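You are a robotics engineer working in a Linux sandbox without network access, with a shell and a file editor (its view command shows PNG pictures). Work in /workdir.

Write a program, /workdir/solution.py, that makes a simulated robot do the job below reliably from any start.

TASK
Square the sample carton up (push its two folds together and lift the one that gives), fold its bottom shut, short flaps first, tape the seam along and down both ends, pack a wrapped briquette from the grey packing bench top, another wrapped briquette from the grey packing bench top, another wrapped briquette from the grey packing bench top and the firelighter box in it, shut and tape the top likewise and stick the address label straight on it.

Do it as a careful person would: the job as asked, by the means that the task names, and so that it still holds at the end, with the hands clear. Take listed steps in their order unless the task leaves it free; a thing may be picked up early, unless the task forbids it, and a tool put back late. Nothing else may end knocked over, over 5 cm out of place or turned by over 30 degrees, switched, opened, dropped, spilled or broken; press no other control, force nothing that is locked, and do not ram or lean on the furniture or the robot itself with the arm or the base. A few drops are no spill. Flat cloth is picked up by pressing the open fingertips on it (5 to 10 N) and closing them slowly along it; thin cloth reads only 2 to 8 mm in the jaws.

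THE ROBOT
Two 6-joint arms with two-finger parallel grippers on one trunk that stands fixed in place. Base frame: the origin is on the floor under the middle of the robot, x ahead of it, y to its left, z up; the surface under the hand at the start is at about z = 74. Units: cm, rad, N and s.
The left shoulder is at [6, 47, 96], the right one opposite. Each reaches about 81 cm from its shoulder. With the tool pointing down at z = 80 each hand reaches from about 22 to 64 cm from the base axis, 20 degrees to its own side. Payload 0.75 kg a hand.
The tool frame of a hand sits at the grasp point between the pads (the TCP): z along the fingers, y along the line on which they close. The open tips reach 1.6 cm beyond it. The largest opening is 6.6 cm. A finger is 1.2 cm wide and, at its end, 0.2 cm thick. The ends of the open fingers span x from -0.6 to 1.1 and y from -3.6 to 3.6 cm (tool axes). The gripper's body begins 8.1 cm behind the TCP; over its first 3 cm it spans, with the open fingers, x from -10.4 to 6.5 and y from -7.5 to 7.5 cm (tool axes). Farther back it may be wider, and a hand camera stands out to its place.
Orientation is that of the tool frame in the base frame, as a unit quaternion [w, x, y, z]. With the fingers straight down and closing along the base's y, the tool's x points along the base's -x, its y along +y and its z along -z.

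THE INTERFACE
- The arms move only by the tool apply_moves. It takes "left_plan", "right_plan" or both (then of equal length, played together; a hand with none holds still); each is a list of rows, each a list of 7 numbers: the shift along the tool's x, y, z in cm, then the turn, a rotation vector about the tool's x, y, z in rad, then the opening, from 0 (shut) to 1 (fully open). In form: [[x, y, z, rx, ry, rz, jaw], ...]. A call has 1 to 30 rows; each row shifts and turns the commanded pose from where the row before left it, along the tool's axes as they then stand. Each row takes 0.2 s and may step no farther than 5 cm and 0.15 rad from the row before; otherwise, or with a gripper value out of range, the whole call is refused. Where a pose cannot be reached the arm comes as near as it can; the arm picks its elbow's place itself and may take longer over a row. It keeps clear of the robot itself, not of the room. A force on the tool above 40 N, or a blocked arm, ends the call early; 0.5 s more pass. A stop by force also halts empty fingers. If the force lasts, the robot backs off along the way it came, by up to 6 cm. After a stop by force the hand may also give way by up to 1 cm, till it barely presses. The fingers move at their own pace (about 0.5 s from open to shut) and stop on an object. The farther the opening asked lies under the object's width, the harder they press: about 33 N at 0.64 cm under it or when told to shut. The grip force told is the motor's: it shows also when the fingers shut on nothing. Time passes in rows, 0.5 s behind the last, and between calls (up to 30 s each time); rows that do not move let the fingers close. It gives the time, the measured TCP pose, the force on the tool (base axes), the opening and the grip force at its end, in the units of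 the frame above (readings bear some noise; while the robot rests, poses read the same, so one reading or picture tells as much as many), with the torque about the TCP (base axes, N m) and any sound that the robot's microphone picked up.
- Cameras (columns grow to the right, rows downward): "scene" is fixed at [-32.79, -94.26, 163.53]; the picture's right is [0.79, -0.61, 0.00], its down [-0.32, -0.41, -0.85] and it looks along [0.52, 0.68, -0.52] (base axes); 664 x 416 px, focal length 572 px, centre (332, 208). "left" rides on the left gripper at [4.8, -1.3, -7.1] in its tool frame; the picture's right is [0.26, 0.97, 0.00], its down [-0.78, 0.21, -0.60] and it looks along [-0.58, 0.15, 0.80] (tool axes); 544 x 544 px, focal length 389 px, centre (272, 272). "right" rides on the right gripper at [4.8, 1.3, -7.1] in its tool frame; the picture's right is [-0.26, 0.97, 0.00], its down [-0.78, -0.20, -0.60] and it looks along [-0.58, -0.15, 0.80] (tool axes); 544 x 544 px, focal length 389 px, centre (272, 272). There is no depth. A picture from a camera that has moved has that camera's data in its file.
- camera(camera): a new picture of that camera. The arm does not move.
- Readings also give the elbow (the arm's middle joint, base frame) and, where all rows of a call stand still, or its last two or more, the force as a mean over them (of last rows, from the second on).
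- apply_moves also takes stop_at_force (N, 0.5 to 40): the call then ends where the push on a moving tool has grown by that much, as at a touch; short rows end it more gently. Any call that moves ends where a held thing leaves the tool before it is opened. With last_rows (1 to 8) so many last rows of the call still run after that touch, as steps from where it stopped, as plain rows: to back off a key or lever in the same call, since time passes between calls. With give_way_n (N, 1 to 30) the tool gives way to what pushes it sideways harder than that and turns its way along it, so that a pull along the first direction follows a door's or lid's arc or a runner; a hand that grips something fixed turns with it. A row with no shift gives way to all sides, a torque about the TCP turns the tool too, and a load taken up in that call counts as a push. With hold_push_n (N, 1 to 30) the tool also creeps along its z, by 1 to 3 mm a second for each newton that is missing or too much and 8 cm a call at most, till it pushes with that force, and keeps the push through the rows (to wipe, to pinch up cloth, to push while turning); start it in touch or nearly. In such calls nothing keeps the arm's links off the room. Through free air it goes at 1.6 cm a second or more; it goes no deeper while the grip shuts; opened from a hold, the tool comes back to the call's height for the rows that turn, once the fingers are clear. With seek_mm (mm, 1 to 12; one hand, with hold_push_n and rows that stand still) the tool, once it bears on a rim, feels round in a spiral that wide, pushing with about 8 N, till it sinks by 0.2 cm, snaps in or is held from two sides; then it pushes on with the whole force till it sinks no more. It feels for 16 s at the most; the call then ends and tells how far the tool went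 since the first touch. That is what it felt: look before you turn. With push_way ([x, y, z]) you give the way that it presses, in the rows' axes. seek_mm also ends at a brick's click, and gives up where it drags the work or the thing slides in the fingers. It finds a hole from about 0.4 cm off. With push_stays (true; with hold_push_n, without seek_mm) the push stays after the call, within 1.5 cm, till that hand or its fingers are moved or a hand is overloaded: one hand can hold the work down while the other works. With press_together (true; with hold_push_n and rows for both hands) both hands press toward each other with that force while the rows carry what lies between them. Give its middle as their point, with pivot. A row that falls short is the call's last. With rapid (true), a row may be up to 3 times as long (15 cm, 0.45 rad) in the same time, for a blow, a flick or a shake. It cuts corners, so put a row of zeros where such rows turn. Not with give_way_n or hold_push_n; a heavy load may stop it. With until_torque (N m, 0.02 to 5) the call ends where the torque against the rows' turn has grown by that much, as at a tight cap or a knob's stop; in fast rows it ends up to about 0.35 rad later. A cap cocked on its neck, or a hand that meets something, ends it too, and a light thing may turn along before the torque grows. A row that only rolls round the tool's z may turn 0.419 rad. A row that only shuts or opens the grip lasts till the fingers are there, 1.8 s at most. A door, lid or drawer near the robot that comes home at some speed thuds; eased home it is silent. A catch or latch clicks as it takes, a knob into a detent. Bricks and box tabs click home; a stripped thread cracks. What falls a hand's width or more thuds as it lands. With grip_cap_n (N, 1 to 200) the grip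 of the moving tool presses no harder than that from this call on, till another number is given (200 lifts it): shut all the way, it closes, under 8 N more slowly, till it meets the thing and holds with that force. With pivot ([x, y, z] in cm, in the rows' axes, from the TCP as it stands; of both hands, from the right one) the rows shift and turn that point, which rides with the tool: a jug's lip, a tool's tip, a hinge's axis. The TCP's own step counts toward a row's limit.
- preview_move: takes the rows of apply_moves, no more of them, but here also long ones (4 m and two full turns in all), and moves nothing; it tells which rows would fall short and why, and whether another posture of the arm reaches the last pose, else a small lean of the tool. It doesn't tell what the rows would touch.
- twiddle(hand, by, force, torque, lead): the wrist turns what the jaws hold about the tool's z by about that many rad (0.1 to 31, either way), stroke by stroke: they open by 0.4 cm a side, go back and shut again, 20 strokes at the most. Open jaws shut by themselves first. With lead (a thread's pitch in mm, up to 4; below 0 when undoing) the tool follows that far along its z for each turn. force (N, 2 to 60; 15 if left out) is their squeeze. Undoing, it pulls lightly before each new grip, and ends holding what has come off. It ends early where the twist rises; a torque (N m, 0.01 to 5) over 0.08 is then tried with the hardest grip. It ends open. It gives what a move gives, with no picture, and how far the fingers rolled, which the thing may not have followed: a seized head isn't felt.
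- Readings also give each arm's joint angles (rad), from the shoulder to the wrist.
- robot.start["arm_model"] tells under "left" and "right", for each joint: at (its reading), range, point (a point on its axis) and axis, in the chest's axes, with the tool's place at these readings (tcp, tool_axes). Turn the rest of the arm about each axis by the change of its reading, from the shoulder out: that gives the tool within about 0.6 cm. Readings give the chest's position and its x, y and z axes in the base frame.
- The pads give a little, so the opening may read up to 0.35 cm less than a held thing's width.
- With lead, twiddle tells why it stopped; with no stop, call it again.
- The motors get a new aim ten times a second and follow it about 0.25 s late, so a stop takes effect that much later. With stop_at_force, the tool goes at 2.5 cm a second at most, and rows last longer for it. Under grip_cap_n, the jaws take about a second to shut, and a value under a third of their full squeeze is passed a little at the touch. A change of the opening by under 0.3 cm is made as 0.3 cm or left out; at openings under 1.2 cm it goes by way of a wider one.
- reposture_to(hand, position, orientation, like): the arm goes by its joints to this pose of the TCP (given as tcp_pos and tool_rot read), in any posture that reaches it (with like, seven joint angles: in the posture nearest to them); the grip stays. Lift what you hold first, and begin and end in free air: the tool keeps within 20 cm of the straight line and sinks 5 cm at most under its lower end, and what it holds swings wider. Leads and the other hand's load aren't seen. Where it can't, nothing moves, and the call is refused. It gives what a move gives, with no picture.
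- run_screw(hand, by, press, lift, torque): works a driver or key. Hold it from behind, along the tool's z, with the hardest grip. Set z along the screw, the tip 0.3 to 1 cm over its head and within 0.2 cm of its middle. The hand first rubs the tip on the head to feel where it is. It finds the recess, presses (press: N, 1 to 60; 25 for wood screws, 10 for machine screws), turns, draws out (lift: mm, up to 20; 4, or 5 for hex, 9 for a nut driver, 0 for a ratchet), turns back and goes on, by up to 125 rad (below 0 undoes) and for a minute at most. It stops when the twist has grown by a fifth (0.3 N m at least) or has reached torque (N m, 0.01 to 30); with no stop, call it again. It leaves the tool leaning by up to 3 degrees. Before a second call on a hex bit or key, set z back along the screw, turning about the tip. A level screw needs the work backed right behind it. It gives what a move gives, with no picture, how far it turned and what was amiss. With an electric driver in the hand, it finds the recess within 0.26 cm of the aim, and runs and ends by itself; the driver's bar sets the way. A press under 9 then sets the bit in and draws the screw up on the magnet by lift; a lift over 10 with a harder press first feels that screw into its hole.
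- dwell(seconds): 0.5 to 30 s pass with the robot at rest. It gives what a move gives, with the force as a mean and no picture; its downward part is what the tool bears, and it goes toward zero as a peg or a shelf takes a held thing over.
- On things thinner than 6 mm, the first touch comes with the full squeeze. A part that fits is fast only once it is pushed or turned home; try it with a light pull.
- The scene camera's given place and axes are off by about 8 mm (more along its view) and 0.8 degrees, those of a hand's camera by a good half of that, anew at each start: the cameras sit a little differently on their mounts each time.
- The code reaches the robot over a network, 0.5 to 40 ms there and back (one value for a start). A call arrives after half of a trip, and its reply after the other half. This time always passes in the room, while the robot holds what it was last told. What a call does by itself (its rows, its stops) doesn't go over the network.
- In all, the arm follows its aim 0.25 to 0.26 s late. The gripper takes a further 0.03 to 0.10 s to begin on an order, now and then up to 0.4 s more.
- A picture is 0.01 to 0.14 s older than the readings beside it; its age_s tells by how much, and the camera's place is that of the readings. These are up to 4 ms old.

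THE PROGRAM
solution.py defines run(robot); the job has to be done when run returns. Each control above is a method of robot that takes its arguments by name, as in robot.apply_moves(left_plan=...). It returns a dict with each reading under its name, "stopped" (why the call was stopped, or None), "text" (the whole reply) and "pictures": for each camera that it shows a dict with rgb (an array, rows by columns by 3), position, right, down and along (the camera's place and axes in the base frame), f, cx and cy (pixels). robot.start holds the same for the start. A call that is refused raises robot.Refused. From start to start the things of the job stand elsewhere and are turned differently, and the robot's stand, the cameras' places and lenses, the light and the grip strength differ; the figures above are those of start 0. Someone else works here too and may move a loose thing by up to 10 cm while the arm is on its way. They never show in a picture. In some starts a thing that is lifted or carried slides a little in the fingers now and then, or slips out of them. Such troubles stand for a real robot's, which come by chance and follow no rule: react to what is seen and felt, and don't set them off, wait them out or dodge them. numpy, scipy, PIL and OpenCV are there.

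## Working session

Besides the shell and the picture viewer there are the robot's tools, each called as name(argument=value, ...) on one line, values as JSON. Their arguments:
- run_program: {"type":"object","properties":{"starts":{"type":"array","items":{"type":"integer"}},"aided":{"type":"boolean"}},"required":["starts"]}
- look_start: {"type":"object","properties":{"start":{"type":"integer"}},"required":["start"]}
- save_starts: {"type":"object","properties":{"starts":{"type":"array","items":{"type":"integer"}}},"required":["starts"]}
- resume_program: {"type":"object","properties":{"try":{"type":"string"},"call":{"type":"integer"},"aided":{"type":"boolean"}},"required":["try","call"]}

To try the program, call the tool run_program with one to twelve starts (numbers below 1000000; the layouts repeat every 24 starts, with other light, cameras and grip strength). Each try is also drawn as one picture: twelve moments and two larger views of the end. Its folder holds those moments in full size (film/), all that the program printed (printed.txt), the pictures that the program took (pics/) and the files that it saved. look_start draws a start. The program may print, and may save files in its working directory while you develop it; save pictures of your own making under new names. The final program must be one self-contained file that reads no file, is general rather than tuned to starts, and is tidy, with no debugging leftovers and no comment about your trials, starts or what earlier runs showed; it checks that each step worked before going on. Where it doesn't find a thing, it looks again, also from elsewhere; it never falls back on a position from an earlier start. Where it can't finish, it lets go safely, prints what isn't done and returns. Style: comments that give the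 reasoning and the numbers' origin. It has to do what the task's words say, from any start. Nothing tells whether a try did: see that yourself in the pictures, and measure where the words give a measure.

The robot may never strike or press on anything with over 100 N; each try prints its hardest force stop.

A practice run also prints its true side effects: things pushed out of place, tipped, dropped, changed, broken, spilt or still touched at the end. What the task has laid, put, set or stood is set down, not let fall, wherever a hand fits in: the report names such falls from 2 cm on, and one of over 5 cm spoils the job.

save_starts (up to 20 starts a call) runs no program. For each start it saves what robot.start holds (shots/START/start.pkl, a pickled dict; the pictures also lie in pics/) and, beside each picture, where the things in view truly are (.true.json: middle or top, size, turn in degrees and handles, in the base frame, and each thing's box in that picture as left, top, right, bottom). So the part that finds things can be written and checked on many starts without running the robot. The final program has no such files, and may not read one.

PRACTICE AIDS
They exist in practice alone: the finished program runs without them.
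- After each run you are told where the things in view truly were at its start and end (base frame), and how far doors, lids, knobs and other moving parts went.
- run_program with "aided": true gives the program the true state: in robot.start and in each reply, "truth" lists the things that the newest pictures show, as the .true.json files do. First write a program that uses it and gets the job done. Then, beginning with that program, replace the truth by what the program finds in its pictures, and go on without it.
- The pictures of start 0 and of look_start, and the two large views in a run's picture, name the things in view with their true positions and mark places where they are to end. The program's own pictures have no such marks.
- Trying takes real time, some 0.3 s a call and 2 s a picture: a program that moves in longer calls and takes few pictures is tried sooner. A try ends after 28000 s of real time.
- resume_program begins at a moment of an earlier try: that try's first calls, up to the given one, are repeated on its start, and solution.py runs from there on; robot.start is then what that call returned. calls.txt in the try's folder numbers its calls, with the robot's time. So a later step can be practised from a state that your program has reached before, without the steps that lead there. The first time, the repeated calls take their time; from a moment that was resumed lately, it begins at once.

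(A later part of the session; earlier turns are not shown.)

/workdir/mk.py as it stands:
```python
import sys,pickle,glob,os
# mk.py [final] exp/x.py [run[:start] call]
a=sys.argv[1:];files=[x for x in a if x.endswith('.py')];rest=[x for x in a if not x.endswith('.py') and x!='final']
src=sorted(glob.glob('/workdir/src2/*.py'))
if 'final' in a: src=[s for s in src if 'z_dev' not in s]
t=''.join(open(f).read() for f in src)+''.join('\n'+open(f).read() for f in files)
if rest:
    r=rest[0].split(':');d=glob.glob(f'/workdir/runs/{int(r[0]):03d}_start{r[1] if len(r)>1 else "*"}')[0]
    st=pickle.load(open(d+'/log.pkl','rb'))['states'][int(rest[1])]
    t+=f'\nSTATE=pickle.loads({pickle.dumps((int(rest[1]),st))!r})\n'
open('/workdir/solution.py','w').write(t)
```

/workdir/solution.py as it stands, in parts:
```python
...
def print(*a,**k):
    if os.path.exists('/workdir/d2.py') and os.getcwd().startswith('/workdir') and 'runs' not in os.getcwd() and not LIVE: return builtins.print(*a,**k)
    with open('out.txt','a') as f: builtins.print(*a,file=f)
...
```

```bash
cd /workdir; cat src2/g_look.py src2/h_ways.py src2/i_hand.py
```

```text
# ----------------------------------------------------------------------------------------------
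# Looking for the things
# ----------------------------------------------------------------------------------------------

def camera_pose(picture):
    return Pose(picture["position"], axes(picture["along"], x=picture["right"]))


class Looker(Mover):
    def __init__(self, robot):
        super().__init__(robot)
        self.things = {}  # the poses of the loose things on the bench
        self.front = self.usable = None  # the bench's front edge, and its free part on the map
        self.carton = None
        self.carton_was = []  # what else the carton may be like, if the last move of it failed

    def shoot(self, hand):
        arm, other = self.arms[hand], OTHER[hand]
        picture = self.robot.camera(camera=hand)["pictures"][hand]
        # The picture's own pose is newer than the last move's readings.
        read = camera_pose(picture) @ arm.mount.inv()
        q = Arm(hand).solve(read.p[None], read.R[None], self.joints(hand)[3])[0]
        return View(picture, arm, q, self.opening(hand), self.hull(other, self.joints(other)))

    def viewpoint(self, hand, at, eye, roll):
        """The open hand's pose that shows `at` above the picture's middle, clear of the fingers."""
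        arm = self.arms[hand]
        sight = axes(arm.camera.z - .2 * arm.camera.y, x=X)
        R = axes(at - eye, x=unit(arm.shoulder - eye) - Z) @ about(Z, roll) @ sight.T
        return {hand: [Aim(placed(R, arm.camera.p, eye), OPEN)]}

    def look(self, hand, at, eye):
        """A picture of a place from `eye`, or from as near to that as there is room."""
        easy = vec(28, 25 * self.arms[hand].side, 114)

        def way(part, roll):
            return self.viewpoint(hand, at, eye + part * (easy - eye), roll)

        options = product((0, .15, .3, .5, .75, 1), (0, 35, -35, 70, -70))
        self.begin(way(*self.choose("look", options, way, enough=2.5)))
        self.wait(.5)
        return self.shoot(hand)

    def overview(self, x=37):
        """Pictures of the whole bench from above."""
        return [self.look(hand, vec(x, y, BENCH), vec(x - 9, eye, 115))
                for hand, y, eye in (("left", 62, 53), ("left", 34, 35), ("left", 8, 14),
                                     ("right", 0, -7), ("right", -20, -24), ("right", -40, -41))]

    def circle(self, hand, at):
        """Pictures of a place from seven postures that differ as much as the room allows."""
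        postures, chosen, views = [], [self.arms[hand].q], []
        self.park(OTHER[hand])
        for eye in self.random.uniform((19, -30, 98), (55, 60, 122), (600, 3)):
            if 27 < norm(eye - at) < 55 and unit(eye - at)[2] > .5:
                room, paths = self.rate(self.viewpoint(hand, at, eye, self.random.uniform(-150, 150)), 3)
                postures += list(paths[hand]) if room > 3 else []
        for _ in range(min(7, len(postures))):
            apart = norm((np.array(postures)[:, None] - chosen) * vec(2, 2, 2, 1, 1.5, .6))
            chosen.append(postures[apart.min(1).argmax()])
        del chosen[0]
        while chosen:
            with contextlib.suppress(Trouble):  # one posture less does no harm
                self.travel(hand, chosen.pop(norm(chosen - self.arms[hand].q).argmin()))
                self.wait(.5)
                views.append(self.shoot(hand))
        return views

    def survey(self):
        """Calibrate the arms on the flat carton, and find everything."""
        # Till more is known, keep above all that may stand on the bench and before the leaflet.
        self.world["room"] = [block(Pose(), (x, y, 0), (150, 150, z)) for x, y, z in
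                              ((0, -150, 88), (56, -150, 102), (75, -150, 200), (-50, 68, 200))]
        for hand in HANDS:
            if self.arms[hand].mount is None:
                mount = self.where(hand).inv() @ camera_pose(self.robot.start["pictures"][hand])
                self.arms[hand].mount = self.arms[hand].camera = mount
        for hand in HANDS:
            self.settle(hand)
        self.park("right")
        views = self.overview(37 + self.random.uniform(-2, 2))
        for arm in self.arms.values():  # the bench makes up the bluer half of these pictures
            tones = np.hstack([view.tones()[:2, view.free > 0] for view in views if view.arm is arm])
            arm.cast = np.median(tones[:, tones[0] < np.median(tones[0])], axis=1)
        guess = find_flat_carton(views)
        for hand in HANDS[::-1]:
            views += self.circle(hand, vec(guess[0], guess[1], BENCH))
        self.note_carton(calibrate(list(self.arms.values()), views, guess))
        self.front, self.usable, fixed = find_room(views)
        self.world.update(fixed)
        for name in KINDS:
            self.note(name, KINDS[name].find(views, self.free_cells(name)))
        for name in KINDS:
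            if name not in self.things:
                self.seek(name)

    def note(self, name, pose):
        """Record where a thing lies on the bench, or with None that it is not there."""
        self.things.pop(name, None)
        self.world.pop(name, None)
        if pose is not None:
            self.things[name], self.world[name] = pose, KINDS[name].blocks(pose)

    def note_carton(self, carton, *instead):
        self.carton, self.carton_was, self.world["carton"] = carton, list(instead), carton.panels()

    def boxes(self, *but):
        return [box for name, boxes in self.world.items() if name not in ("bench", *but) for box in boxes]

    def free_cells(self, name, distance=1.5):
        return self.usable & away_from(self.boxes(name), distance)

    def seek(self, name):
        """Look for a thing all over the bench, then from other places."""
        for x in (40, 32):
            self.note(name, KINDS[name].find(self.overview(x), self.free_cells(name)))
            if name in self.things:
                return
        raise Trouble(f"the {name} is not to be seen")

    def see(self, name, hand):
        """Look at a thing again: it may have rolled, or someone may have moved it."""
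        for height, radius in ((27, 13), (41, 24)) if name in self.things else ():
            p = self.things[name].p
            view = self.look(hand, p, p + height * Z + 8 * unit(self.arms[hand].shoulder - p))
            pose = KINDS[name].find([view], self.free_cells(name) & (norm((MAP - p)[..., :2]) < radius))
            if pose is not None:
                return self.note(name, pose)
        return self.seek(name)

    def see_carton(self):
        """Look at the carton from both ends, and from higher up if it is not as expected."""
        lid, views, guesses = self.carton.lid, [], [self.carton] + self.carton_was
        busy = [hand for hand, arm in self.arms.items() if len(arm.load) or arm.push.any()]

        def refit(guess):
            return fit_carton(views, swing_flaps(views, fit_carton(views, guess)[0]))

        for enough, *eyes in ((.7, (-28, -6, 17), (24, 11, 19)), (.5, (-26, 4, 30), (8, 14, 34))):
            views += [self.look(hand, self.carton.pose.p, lid @ eye + 12 * (self.carton.skew < 9) * Z)
                      for hand, eye in zip(HANDS[::-1], eyes) if hand not in busy]
            for view in views:  # the wooden bench has the colour of card
                view.leave_out_right_of(MAP[self.usable, 1].min())
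            fits = [refit(guess) for guess in guesses]
            if max(share for _, share in fits) < .7:
                fits += [refit(place_carton(views, guess)) for guess in guesses]
            carton, share = max(fits, key=lambda found: found[1] + .3 * shows_tape(views, found[0]))
            if share > enough:
                self.note_carton(carton)
                return views
        raise Trouble("the carton is not to be made out")


# ----------------------------------------------------------------------------------------------
# Ways of the hands on the carton. All angles are in degrees.
# ----------------------------------------------------------------------------------------------

BALL = FINGER[0, :3] * vec(1, 0, 1)  # the middle of the shut fingertips' round end
TOE, HEEL = vec(-.3, 0, 1.6), vec(.8, 0, 1.6)  # the tips' edges; the heel is on the camera's side


def lean(toward, degrees):
    """Tool axes with the fingers leaning from straight down, and the camera underneath."""
    return axes(toward * sin(degrees) - Z * cos(degrees), y=np.cross(Z, toward))


def poke(point, toward, degrees, roll, force=(0, 0, 0)):
    """The aim that has the shut fingertips at a point.

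    Hard presses are made with the tips edge-on: pressed flatwise, a thin tip catches in the card.
    """
    return Aim(placed(lean(heading(toward), degrees) @ about(Z, roll), BALL, point), 0, force)


def squaring_ways(carton, right_lean):
    """Each hand sets both fingertips against a fold; the right fold is the one that gives.

    The fingers taper by 20 degrees. Leaning by more, the left ones bear on the lower layer of card
    and leave the upper one free to rise. The creases keep only a little over half of a bend, so
    the carton is then rocked onto its lower crease and pushed on to its stop at 135 degrees.
    Each stage is the skew, then (along, up, lean) for each hand.
    """
    def rocked(skew, rock, left, right, spare=.2):
        return (skew, (LENGTH * (cos(rock) - .5) + spare, LENGTH * sin(rock) + .2, left),
                (-LENGTH / 2 - WIDTH * cos(skew - rock) - spare, WIDTH * sin(skew - rock) - .7, right))

    fold, up = LENGTH / 2 + WIDTH / 2 * cos(carton.skew), max(WIDTH * sin(carton.skew) - .7, -.2)
    stop = (fold + .6, -.15, 0)
    stages = [(180, (fold + .9, 5, 0), (-fold - 1.2, up + 5, 0)), (180, stop, (-fold - 1.2, up, 0)),
              (5, stop, (-16, -.2, 0)), (20, stop, (-14.9, 6, 0)), (36, stop, (-13.9, 9.5, 0)),
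              rocked(53, 12, 30, 18), rocked(80, 26, 40, 22), rocked(100, 34, 48, 28),
              rocked(116, 38, 48, 35), rocked(126, 41, 50, 40),
              *[rocked(90 + rock, rock, 52, 45) for rock in (44, 51, 41, 25)],
              rocked(100, 10, 50, 40), rocked(92, 2, 50, 40, 2.5), rocked(98, 8, 50, 40, 4)]
    stages = [stage for stage in stages if stage[0] > 1.3 * carton.skew]
    if carton.skew > 40:  # half open already: it has to be squeezed before it can be rocked
        stages.insert(2, rocked(carton.skew + 12, 0, 30, 18))
    middle, x = flat(carton.pose.p, 0).p + .35 * Z, carton.pose.x
    return {hand: [Aim(placed(lean(-side * x, max(tilt, first)), TOE,
                              middle + along * x + up * Z), OPEN)
                   for along, up, tilt in (stage[side] for stage in stages)]
            for hand, side, first in zip(HANDS, (1, -1), (23, right_lean))}


def turning_way(carton, goal, degrees, hand, spin_, first, last):
    """One hand's part in lifting the carton between its short walls and rolling it to `goal`.

    The open fingertips press with 10 N, enough for the packed carton's 4.5 N. They stand `spin_`
    round from the walls' level, and rock on the wall from the `first` slope to the `last`, which
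    keeps the hand above the bench at both ends.
    """
    side, start, up = 1 if hand == "left" else -1, carton.pose, about(X, spin_) @ Z
    rest, outline = rotvec(goal.R @ (start.R @ about(X, degrees)).T), carton.at(Pose()).points()

    def hold(pose, t, out=0.0, force=0):
        slope = first + (last - first) * t
        R = axes(-side * X * cos(slope) - up * sin(slope), x=-up)
        on_wall = placed(R, TOE if slope > 0 else HEEL, side * (LENGTH / 2 + BOARD + out) * X)
        return Aim(pose @ on_wall, OPEN, -side * force * pose.x)

    way = [hold(start, 0, 2.5), hold(start, 0), hold(start, 0, force=10)]
    for t in np.linspace(0, 1, max(abs(degrees) // 15, 2) + 1):
        pose = Pose(start.p + (goal.p - start.p) * t, rot(rest * t) @ start.R @ about(X, degrees * t))
        lift = BENCH + 1.7 - (pose @ outline)[:, 2].min()
        if abs(degrees) > 90:  # the gripper's mount swings through underneath
            lift = max(lift, BENCH + 14 * min(1, 1.5 - t) - pose.p[2])
        way.append(hold(pose + lift * Z, t, force=10))
    return way + [hold(goal, 1, force=10), hold(goal, 1), hold(goal, 1, 2.5)]


def short_flap_way(carton, i, most, roll):
    """Push a short flap in, halfway up, and follow it back. The hand steepens as the flap dips."""
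    inward = bearing(carton.wall(i)[0].y)
    way = [poke(carton.flap(carton.up, i, a) @ (0, -.8, 4), inward, np.interp(a, (0, most), (50, 151 - most)), roll)
           for a in (-25, 0, 20, 45, 70, 90, 101, most, 101, 90, 70, 50)]
    return way + [way[-1].pose.back(4) + 3 * Z]


def crease_way(carton, i, way_round, stages):
    """The jaws astride a short wall, the inner one on its flap. Stages: (inward, up, opening).

    Leaning by 11 degrees lifts the gripper's mount over the long flap.
    """
    frame = carton.wall(i)[0]
    R = axes(-Z, y=way_round * frame.y) @ about(Y, -11)
    crease = frame.p + SHORT_HINGE * Z - 1.6 * unit(R[:, 0] * vec(1, 1, 0))
    return [Aim(placed(R, (TOE + HEEL) / 2, crease + inward * frame.y + up * Z), gap)
            for inward, up, gap in stages]


def hook(carton, i, way, degrees, slant, roll, force=0):
    """The shut fingers lie over a long flap's edge to draw it in (way 1) or out (-1).

    They meet an upright flap with their slope, so that part of the force goes down into the bench
    and the light carton does not slide. `slant` turns them in that slope's plane.
    """
    ahead, bent = way * carton.wall(i)[0].y, way * degrees
    slope = min(np.interp(bent, (-24, 0, 50, 90), (20, 38, 38, 22)), 38 if way > 0 else 25)
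    tilt, between = slope - 20, max(slope - bent, 0)  # the fingers taper by 20 degrees
    R = about(ahead * cos(slope) - Z * sin(slope), slant) @ lean(-ahead, tilt) @ about(Z, roll)
    flap = carton.flap(carton.up, i, degrees)
    off = .65 + (FLAP - 5.8) * math.tan(math.radians(min(between, 52)))
    point = flap @ (0, -BOARD / 2 - way * off, 5.8) - 5.5 * carton.pose.x  # where both hands reach
    return Aim(placed(R, BALL, point), 0, force * (way * flap.y * cos(between) - flap.z * sin(between)))


def hook_way(carton, i, goal, slant, roll):
    now, way = carton.flaps[carton.up][i], np.sign(goal)
    aims = [hook(carton, i, way, a, slant, roll) for a in np.linspace(now, goal, 9)]
    behind = aims[0].pose - 1.8 * way * carton.wall(i)[0].y
    return [Aim(behind + 4 * Z, 0), behind, *aims, aims[-1].pose + 8 * Z]


def pinch_way(carton, i, degrees, height, roll):
    """The jaws take a long flap, opposite to where `hook` meets the other one, and press it down."""
    flap, x = carton.flap(carton.up, i), carton.pose.x
    R = axes(x * sin(degrees) - flap.z * cos(degrees), y=np.cross(flap.z, x)) @ about(Z, roll)
    return [Aim(placed(R, BALL, flap @ (0, -BOARD / 2, height + up) - 5.5 * x), gap, -force * Z)
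            for up, gap, force in ((5, 4, 0), (0, 4, 0), (0, 4, 0), *[(0, 0, 0)] * 4, (0, 0, 20))]


def packing_ways(lid, n, hold, way_round):
    """The goods go side by side across the floor, which leaves the short flaps room to dip.

    Upright, the gripper's rail fits only over the middle 6 cm. So the two ends are filled first,
    with the hand rolled. Stages: (along, up from the bench, roll).
    """
    along, up, roll = ((7.8, 3.2, 33), (-7.8, 3.2, -33), (3.1, 2.6, 8), (-2.4, 2.3, -4))[n]
    part = .7 if n < 2 else 1
    stages = [(part * along, 20, part * roll), (part * along, up + 3.6, part * roll),
              *[(along, up + more, roll) for more in (2.4, 1.2, 0)]]
    return {"left": [Aim(lid @ Pose((along, 0, up - 2 * LID), about(Y, -roll) @ about(Z, way_round)) @ hold.pose, 0)
                     for along, up, roll in stages]}


# The gun is held across the handle, next to its head, which is as near as the fingers get to its
# weight (3.5 N). The roller's radius is 1.15 cm.
GUN_HOLD = Aim(Pose((6, 0, 1), lean(-X, -3)), 5.5)
GUN_ROLLER, GUN_MIDDLE = vec(23.1, -3.7, 0), vec(11.5, 1, 0)
# The roller's tracks, as (along the seam, above its height on the lid, the gun's tilt ahead, force
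# along, force up). Tape sticks from about 5 N on. Unrolling it makes the roller trail by over 1 cm,
# so it is lifted well past each edge before it presses again. Each leg ends with such a new press.
END = LENGTH / 2 + BOARD + 1.15
READY = ((9, 7, 28, 0, 0),)
TO_FAR_WALL = ((10, 0, 15, 1.5, -7), (13.5, 0, 18, 1.5, -2), (14.5, .5, 30, 1, 0), (14, .5, 72, 1, 0),
               (13.6, -2.9, 75, 0, -1), (END, -2.9, 75, 0, -1), (END, -2.9, 75, -5.5, -1))
TACK = (((8, 3.5, 35, 0, 0), (-1, 4, 25, 0, 0), (-1, 0, 25, 0, 0), (-1, 0, 25, 0, -7)), TO_FAR_WALL)
STRIP = (((8, 3.5, 35, 0, 0), (0, 4, 25, 0, 0), (-13, 5, -5, 0, 0), (-14.7, 4, -35, 0, 0), (-14.2, -6.1, -35, 0, 0), (-END, -6.1, -35, 0, 0),
          (-END, -6.1, -35, 6.5, 0)),
         ((-END, -1.6, -35, 6.5, 1), (-12.6, -1.6, -35, 0, 1), (-12.8, 1.6, -20, 0, 1), (-9.3, 1.3, 5, 1, 0),
          (-9.3, 0, 5, 1, 0), (-9.3, 0, 5, 1, -7)), TO_FAR_WALL)
TAIL = -5.9  # the roller's height that gives the leaflet's 5 cm of tape down the far wall
AWAY = ((16, TAIL, 45, 0, 0), (20, 9, 45, 0, 0))


def tipping_way(gun, hold, degrees, shift, turn, slope=0):
    """Roll the gun about its handle while the bench bears its head, and slide and turn it."""
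    level = rotvec(axes(heading(bearing(gun.x)) - slope * Z, x=Z) @ axes(gun.x, x=Z).T)
    return [resting(Pose(gun.p + t * shift,
                         about(Z, t * turn) @ rot(t * level) @ gun.R @ about(X, t * degrees))) @ hold.pose
            for t in np.linspace(0, 1, 7)]


def gun_way(lid, in_hand, track):
    """The left hand's way for a track of the roller; in_hand is the gun's pose in the tool frame."""
    way = []
    for along, up, tilt, push, lift in track:
        gun = placed(about(lid.y, tilt) @ axes(lid.y, x=-Z), GUN_ROLLER, lid @ (along, 0, up + 1.15))
        tool = gun @ in_hand.inv()
        aim = Aim(tool, 0, push * lid.x + lift * Z, in_hand @ GUN_ROLLER)
        aim.push += Aim(tool, 0, 3.5 * Z, in_hand @ GUN_MIDDLE).push
        # The pads twist by 3.5 degrees for each N m.
        aim.pose = tool.turned(about(lid.y, .035 * aim.push[3:] @ lid.y), tool.p)
        way.append(aim)
    return way


def nip(label, way_round, swing, along=0.0, up=0.0, slope=20, gap=None):
    """The fingertips above and below a label's pose, 1 cm in from its end.

    `swing` turns the hand in the plane of its pads, which makes no difference to the label.
    """
    R = axes(label.x * cos(slope) - Z * sin(slope), y=way_round * Z) @ about(Y, way_round * swing)
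    return Aim(placed(R, (TOE + HEEL) / 2, label @ (along - 4.7, 0, up)), gap)


def peeling_way(*how):
    return [nip(*how, -2.5, 1.1, 24, 3), nip(*how, 0, 0, 23),
            *[nip(*how, *at, gap=0) for at in ((0, 2.5), (-1, 4), (-3, 6), (-5, 9))]]


def laying_way(*how):
    """The label hangs by 34 degrees, so its far end sticks first; the hand swings down round that."""
    return [*[nip(*how, *at, gap=0) for at in
              ((1.7, 10), (1.7, 6.5), (1.5, 5), (.7, 3.5, 22), (.2, 2, 25), (0, 1, 27))],
            *[nip(*how, *at, 27, 1.2) for at in ((0, 1.3), (-5.3, 1.3), (-6, 5))]]


# ----------------------------------------------------------------------------------------------
# Picking things up and setting them down
# ----------------------------------------------------------------------------------------------

def holds(degrees, along, roll, gap):
    """Aims on a briquette or the box, both ways round: leaning along it, off its middle, rolled."""
    return [Aim(Pose(R=about(X, roll)) @ Pose((side * along, 0, .7), lean(side * X, degrees)), gap)
            for side in (1, -1)]


def all_holds(name, leans, rolls):
    """Where the fully open jaws have no room, 1.4 cm more than the thing's width must do."""
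    return [hold for gap in (OPEN, KINDS[name].width + 1.4) for roll in rolls for grasp in leans
            for hold in holds(*grasp, roll, gap)]


def twisted(hold, degrees):
    return Aim(hold.pose @ Pose(R=about(Z, degrees)), hold.gap)


def grasp_way(pose, hold):
    return [Aim((pose @ hold.pose).back(off), hold.gap) for off in (7, 0)]


class Handler(Looker):
    def __init__(self, robot):
        super().__init__(robot)
        self.held = {}  # for each hand that holds a thing: its name, the hold, where it came from
        self.gun_fell = False
        self.gun_swings = False  # whether the grip has proved too weak to lift the gun level

    def burden(self, hand, name=None, hold=None):
        """Count a thing in with a hand's hull, or with no name take it off."""
        spheres = np.zeros((0, 4)) if name is None else KINDS[name].spheres
        centres = (hold.pose if hold else Pose()).inv() @ spheres[:, :3]
        self.arms[hand].load = np.column_stack([centres, spheres[:, 3]])
        self.arms[hand].steepest = 40 if name == "tape gun" and self.gun_swings else 90

    def fits(self, hand, name, pose, hold, room=.4):
        """Whether the hand has room to take a thing at this pose, or to let go of it."""
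        ways = {hand: grasp_way(pose, hold)}
        return self.rate(ways, room, ignore=(name,), poke=("bench",))[0] > room

    def grips(self, hand):
        width = KINDS[self.held[hand][0]].width  # a box that has fallen on its side is 2.9 cm wide
        most = OPEN if len(self.arms[hand].load) else width + .7  # once lifted, it may pry the jaws
        return min(width, 2.9) - .7 < self.opening(hand) < most

    def check_hold(self, hand):
        if not self.grips(hand):
            raise Trouble(f"the {self.held[hand][0]} is not in the hand")

    def lifting_way(self, name, pose, hold):
        def tipped_first(degrees, aside, turn):  # so its weight bears on one pad, and cannot swing it
            way = tipping_way(pose, hold, degrees, aside * Y, turn)
            return {"left": way + [way[-1] + 10 * Z]}

        if name == "tape gun" and self.gun_swings:
            return self.plan("tip the tape gun", product((65, -65), (0, 4, -4, 8), (0, 25, -25)),
                             tipped_first, 1, -1, touch=("bench",))["left"]
        return grasp_way(pose, Aim(hold.pose))[::-1]

    def pick(self, hand, name, hold):
        kind, pose = KINDS[name], self.things[name]
        self.begin({hand: grasp_way(pose, hold)})
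        self.wait(.5)
        now, share = kind.refine([self.shoot(hand)], pose.p, bearing(pose.x))
        if share < .3 or norm(now.p - pose.p) > 2.2:
            raise Trouble(f"the {name} is no longer where it was")
        self.go(step=1.5, rest=2, **{hand: grasp_way(now, hold)})
        self.held[hand] = name, hold, now
        self.grip(hand, 0)
        self.check_hold(hand)
        self.note(name, None)
        # Lifted level, the gun swings round in a grip of under 27 N.
        self.gun_swings |= name == "tape gun" and self.reply["left_gripper_force"] < 27
        self.burden(hand, name, hold)
        self.go(step=1, **{hand: self.lifting_way(name, now, hold)})
        self.check_hold(hand)

    def let_go(self, hand, spare):
        """Open by just so much, lest a finger push the thing or its neighbours."""
        name = self.held.pop(hand)[0]
        self.burden(hand)
        self.grip(hand, min(KINDS[name].width + spare, OPEN))

    def put(self, hand, pose):
        name, hold, _ = self.held[hand]
        self.follow({hand: self.lifting_way(name, pose + .1 * Z, hold)[::-1]}, step=1.2, rest=2)
        self.check_hold(hand)
        self.let_go(hand, 1.4)
        self.note(name, pose)
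        self.go(**{hand: self.aim(hand).back(7)})

    def places(self, name, near, keep_out):
        """Free places for a thing, the nearest first, well inside the bench since it may roll."""
        free = self.usable & (MAP[..., 0] > self.front + 2.5) & away_from(self.boxes(name) + keep_out, 4.6)
        cells = MAP[::3, ::3][(free & (MAP[..., 0] > self.front + 6))[::3, ::3]]
        for p in cells[np.argsort(norm(cells - near * vec(1, 1, 0)))]:
            for degrees in (-30, 0, -60, 30):
                ends = np.int32((p + np.outer((-1, 1), 4 * heading(degrees)) - MAP[0, 0]) / CELL + .5)
                if (ends[:, :2] < free.shape).all() and free[ends[:, 0], ends[:, 1]].all():
                    yield flat(p, degrees, KINDS[name].z)

    def shift(self, name, places):
        """Move a thing to the first of the places at which one of the hands can set it down."""
        options = all_holds(name, ((0, 0), (15, 0), (30, 0), (15, -3), (15, 3)), (0, 10, -10, 20, -20, 30, -30))
        for room in (.5, .1, -.3):  # the hull is a little larger than the hand
            grasps = [(hand, hold) for hand in HANDS for hold in islice(
                (hold for hold in options if self.fits(hand, name, self.things[name], hold, room)), 6)]
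            if grasps:
                break
        for place in places if grasps else ():
            for (hand, hold), pose in product(grasps, (place, place @ Pose(R=about(Z, 180)))):
                if norm((pose.p - self.arms[hand].shoulder)[:2]) < 58 and self.fits(hand, name, pose, hold, room):
                    self.pick(hand, name, hold)
                    return self.put(hand, pose)
        raise Trouble(f"there is no room to move the {name}")

    def nearer_hand(self, name):
        return "left" if name in self.things and self.things[name].p[1] > 0 else "right"

    def recover(self):
        """After trouble: stop pressing, put back what is held, and get the hands clear."""
        slipped = "left the tool" in str(self.reply.get("stopped"))
        for hand in HANDS:
            self.settle(hand)
        for hand, (name, hold, origin) in list(self.held.items()):
            if self.grips(hand) and not slipped:
                self.put(hand, origin)
            else:  # it will be looked for under the hand
                lost = self.where(hand) @ hold.pose.inv()
                self.note(name, flat(lost.p, bearing(lost.x), origin.p[2]))
                self.gun_fell |= name == "tape gun"
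                self.let_go(hand, OPEN)
        for hand in HANDS:
            self.retreat(hand)
```

```bash
cd /workdir; rm -rf src2_bak; cp -r src2 src2_bak; cat ed.py; python3 mk.py final; cp solution.py tmp/before.py; for f in src2/[a-j]*.py; do awk -v f=${f:5:1} 'length>100{print f":"NR}' $f; done | paste -sd' '
cat > tmp/same.py <<'E'
import ast,sys,difflib
def load(f):
    t=ast.parse(open(f).read())
    for n in ast.walk(t):
        if isinstance(n,(ast.FunctionDef,ast.ClassDef,ast.Module)) and ast.get_docstring(n) is not None:
            n.body=n.body[1:] or [ast.Pass()]
    return ast.unparse(t).splitlines()
for l in difflib.unified_diff(load('tmp/before.py'),load('solution.py'),lineterm='',n=0): print(l[:220])
t=ast.parse(open('solution.py').read())
import collections
uses=collections.Counter([n.id for n in ast.walk(t) if isinstance(n,ast.Name) and isinstance(n.ctx,ast.Load)]+[n.attr for n in ast.walk(t) if isinstance(n,ast.Attribute) and isinstance(n.ctx,ast.Load)])
defs=[n.name for n in ast.walk(t) if isinstance(n,(ast.FunctionDef,ast.ClassDef))]+[n.id for n in ast.walk(t) if isinstance(n,ast.Name) and isinstance(n.ctx,ast.Store)]+[n.attr for n in ast.walk(t) if isinstance(n,ast.Attribute) and isinstance(n.ctx,ast.Store)]+[a.asname or a.name for n in ast.walk(t) if isinstance(n,(ast.Import,ast.ImportFrom)) for a in n.names]
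print('unused',sorted({d for d in defs if not uses[d] and not d.startswith('_')}))
for f in ast.walk(t):
    if isinstance(f,ast.FunctionDef):
        loads={n.id for n in ast.walk(f) if isinstance(n,ast.Name) and isinstance(n.ctx,ast.Load)}
        st={n.id for n in ast.walk(f) if isinstance(n,ast.Name) and isinstance(n.ctx,ast.Store)}|{a.arg for a in f.args.args}
        u=st-loads-{'_','self'}
        if u: print('local',f.name,u)
E
python3 tmp/same.py
```

```text
def sub(f,a,b,n=1):
    f='/workdir/src2/'+[x for x in __import__('os').listdir('/workdir/src2') if x[0]==f][0] if len(f)==1 else f
    t=open(f).read();assert a in t,(f,a);assert n!=1 or t.count(a)==1,('many',a);open(f,'w').write(t.replace(a,b))
def between(f,a,b,new):
    f='/workdir/src2/'+[x for x in __import__('os').listdir('/workdir/src2') if x[0]==f][0]
    t=open(f).read();i=t.index(a);k=t.index(b,i+len(a)) if b else len(t);open(f,'w').write(t[:i]+new+t[k:])
c:11 c:12 c:20 c:122 c:164 c:290 c:303 e:57 e:72 e:196 f:44 f:53 f:130 f:152 f:159 f:174 f:191 f:201 f:215 f:236 f:251 g:58 g:85 g:110 g:128 g:142 h:34 h:72 h:83 h:113 h:124 h:141 h:154 h:157 h:159 h:169 h:174 h:177 h:202 i:56 i:99 i:103 i:109 i:112 i:117 j:54 j:88 j:89 j:98 j:122 j:131 j:134 j:144 j:145 j:163 j:197 j:230 j:271 j:278 j:284 j:292 j:306 j:339 j:343 j:344 j:352 j:356 j:374 j:387 j:442 j:520 j:532 j:542 j:547 j:590 j:591 j:652 j:653 j:654 j:656
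unused ['run']
```

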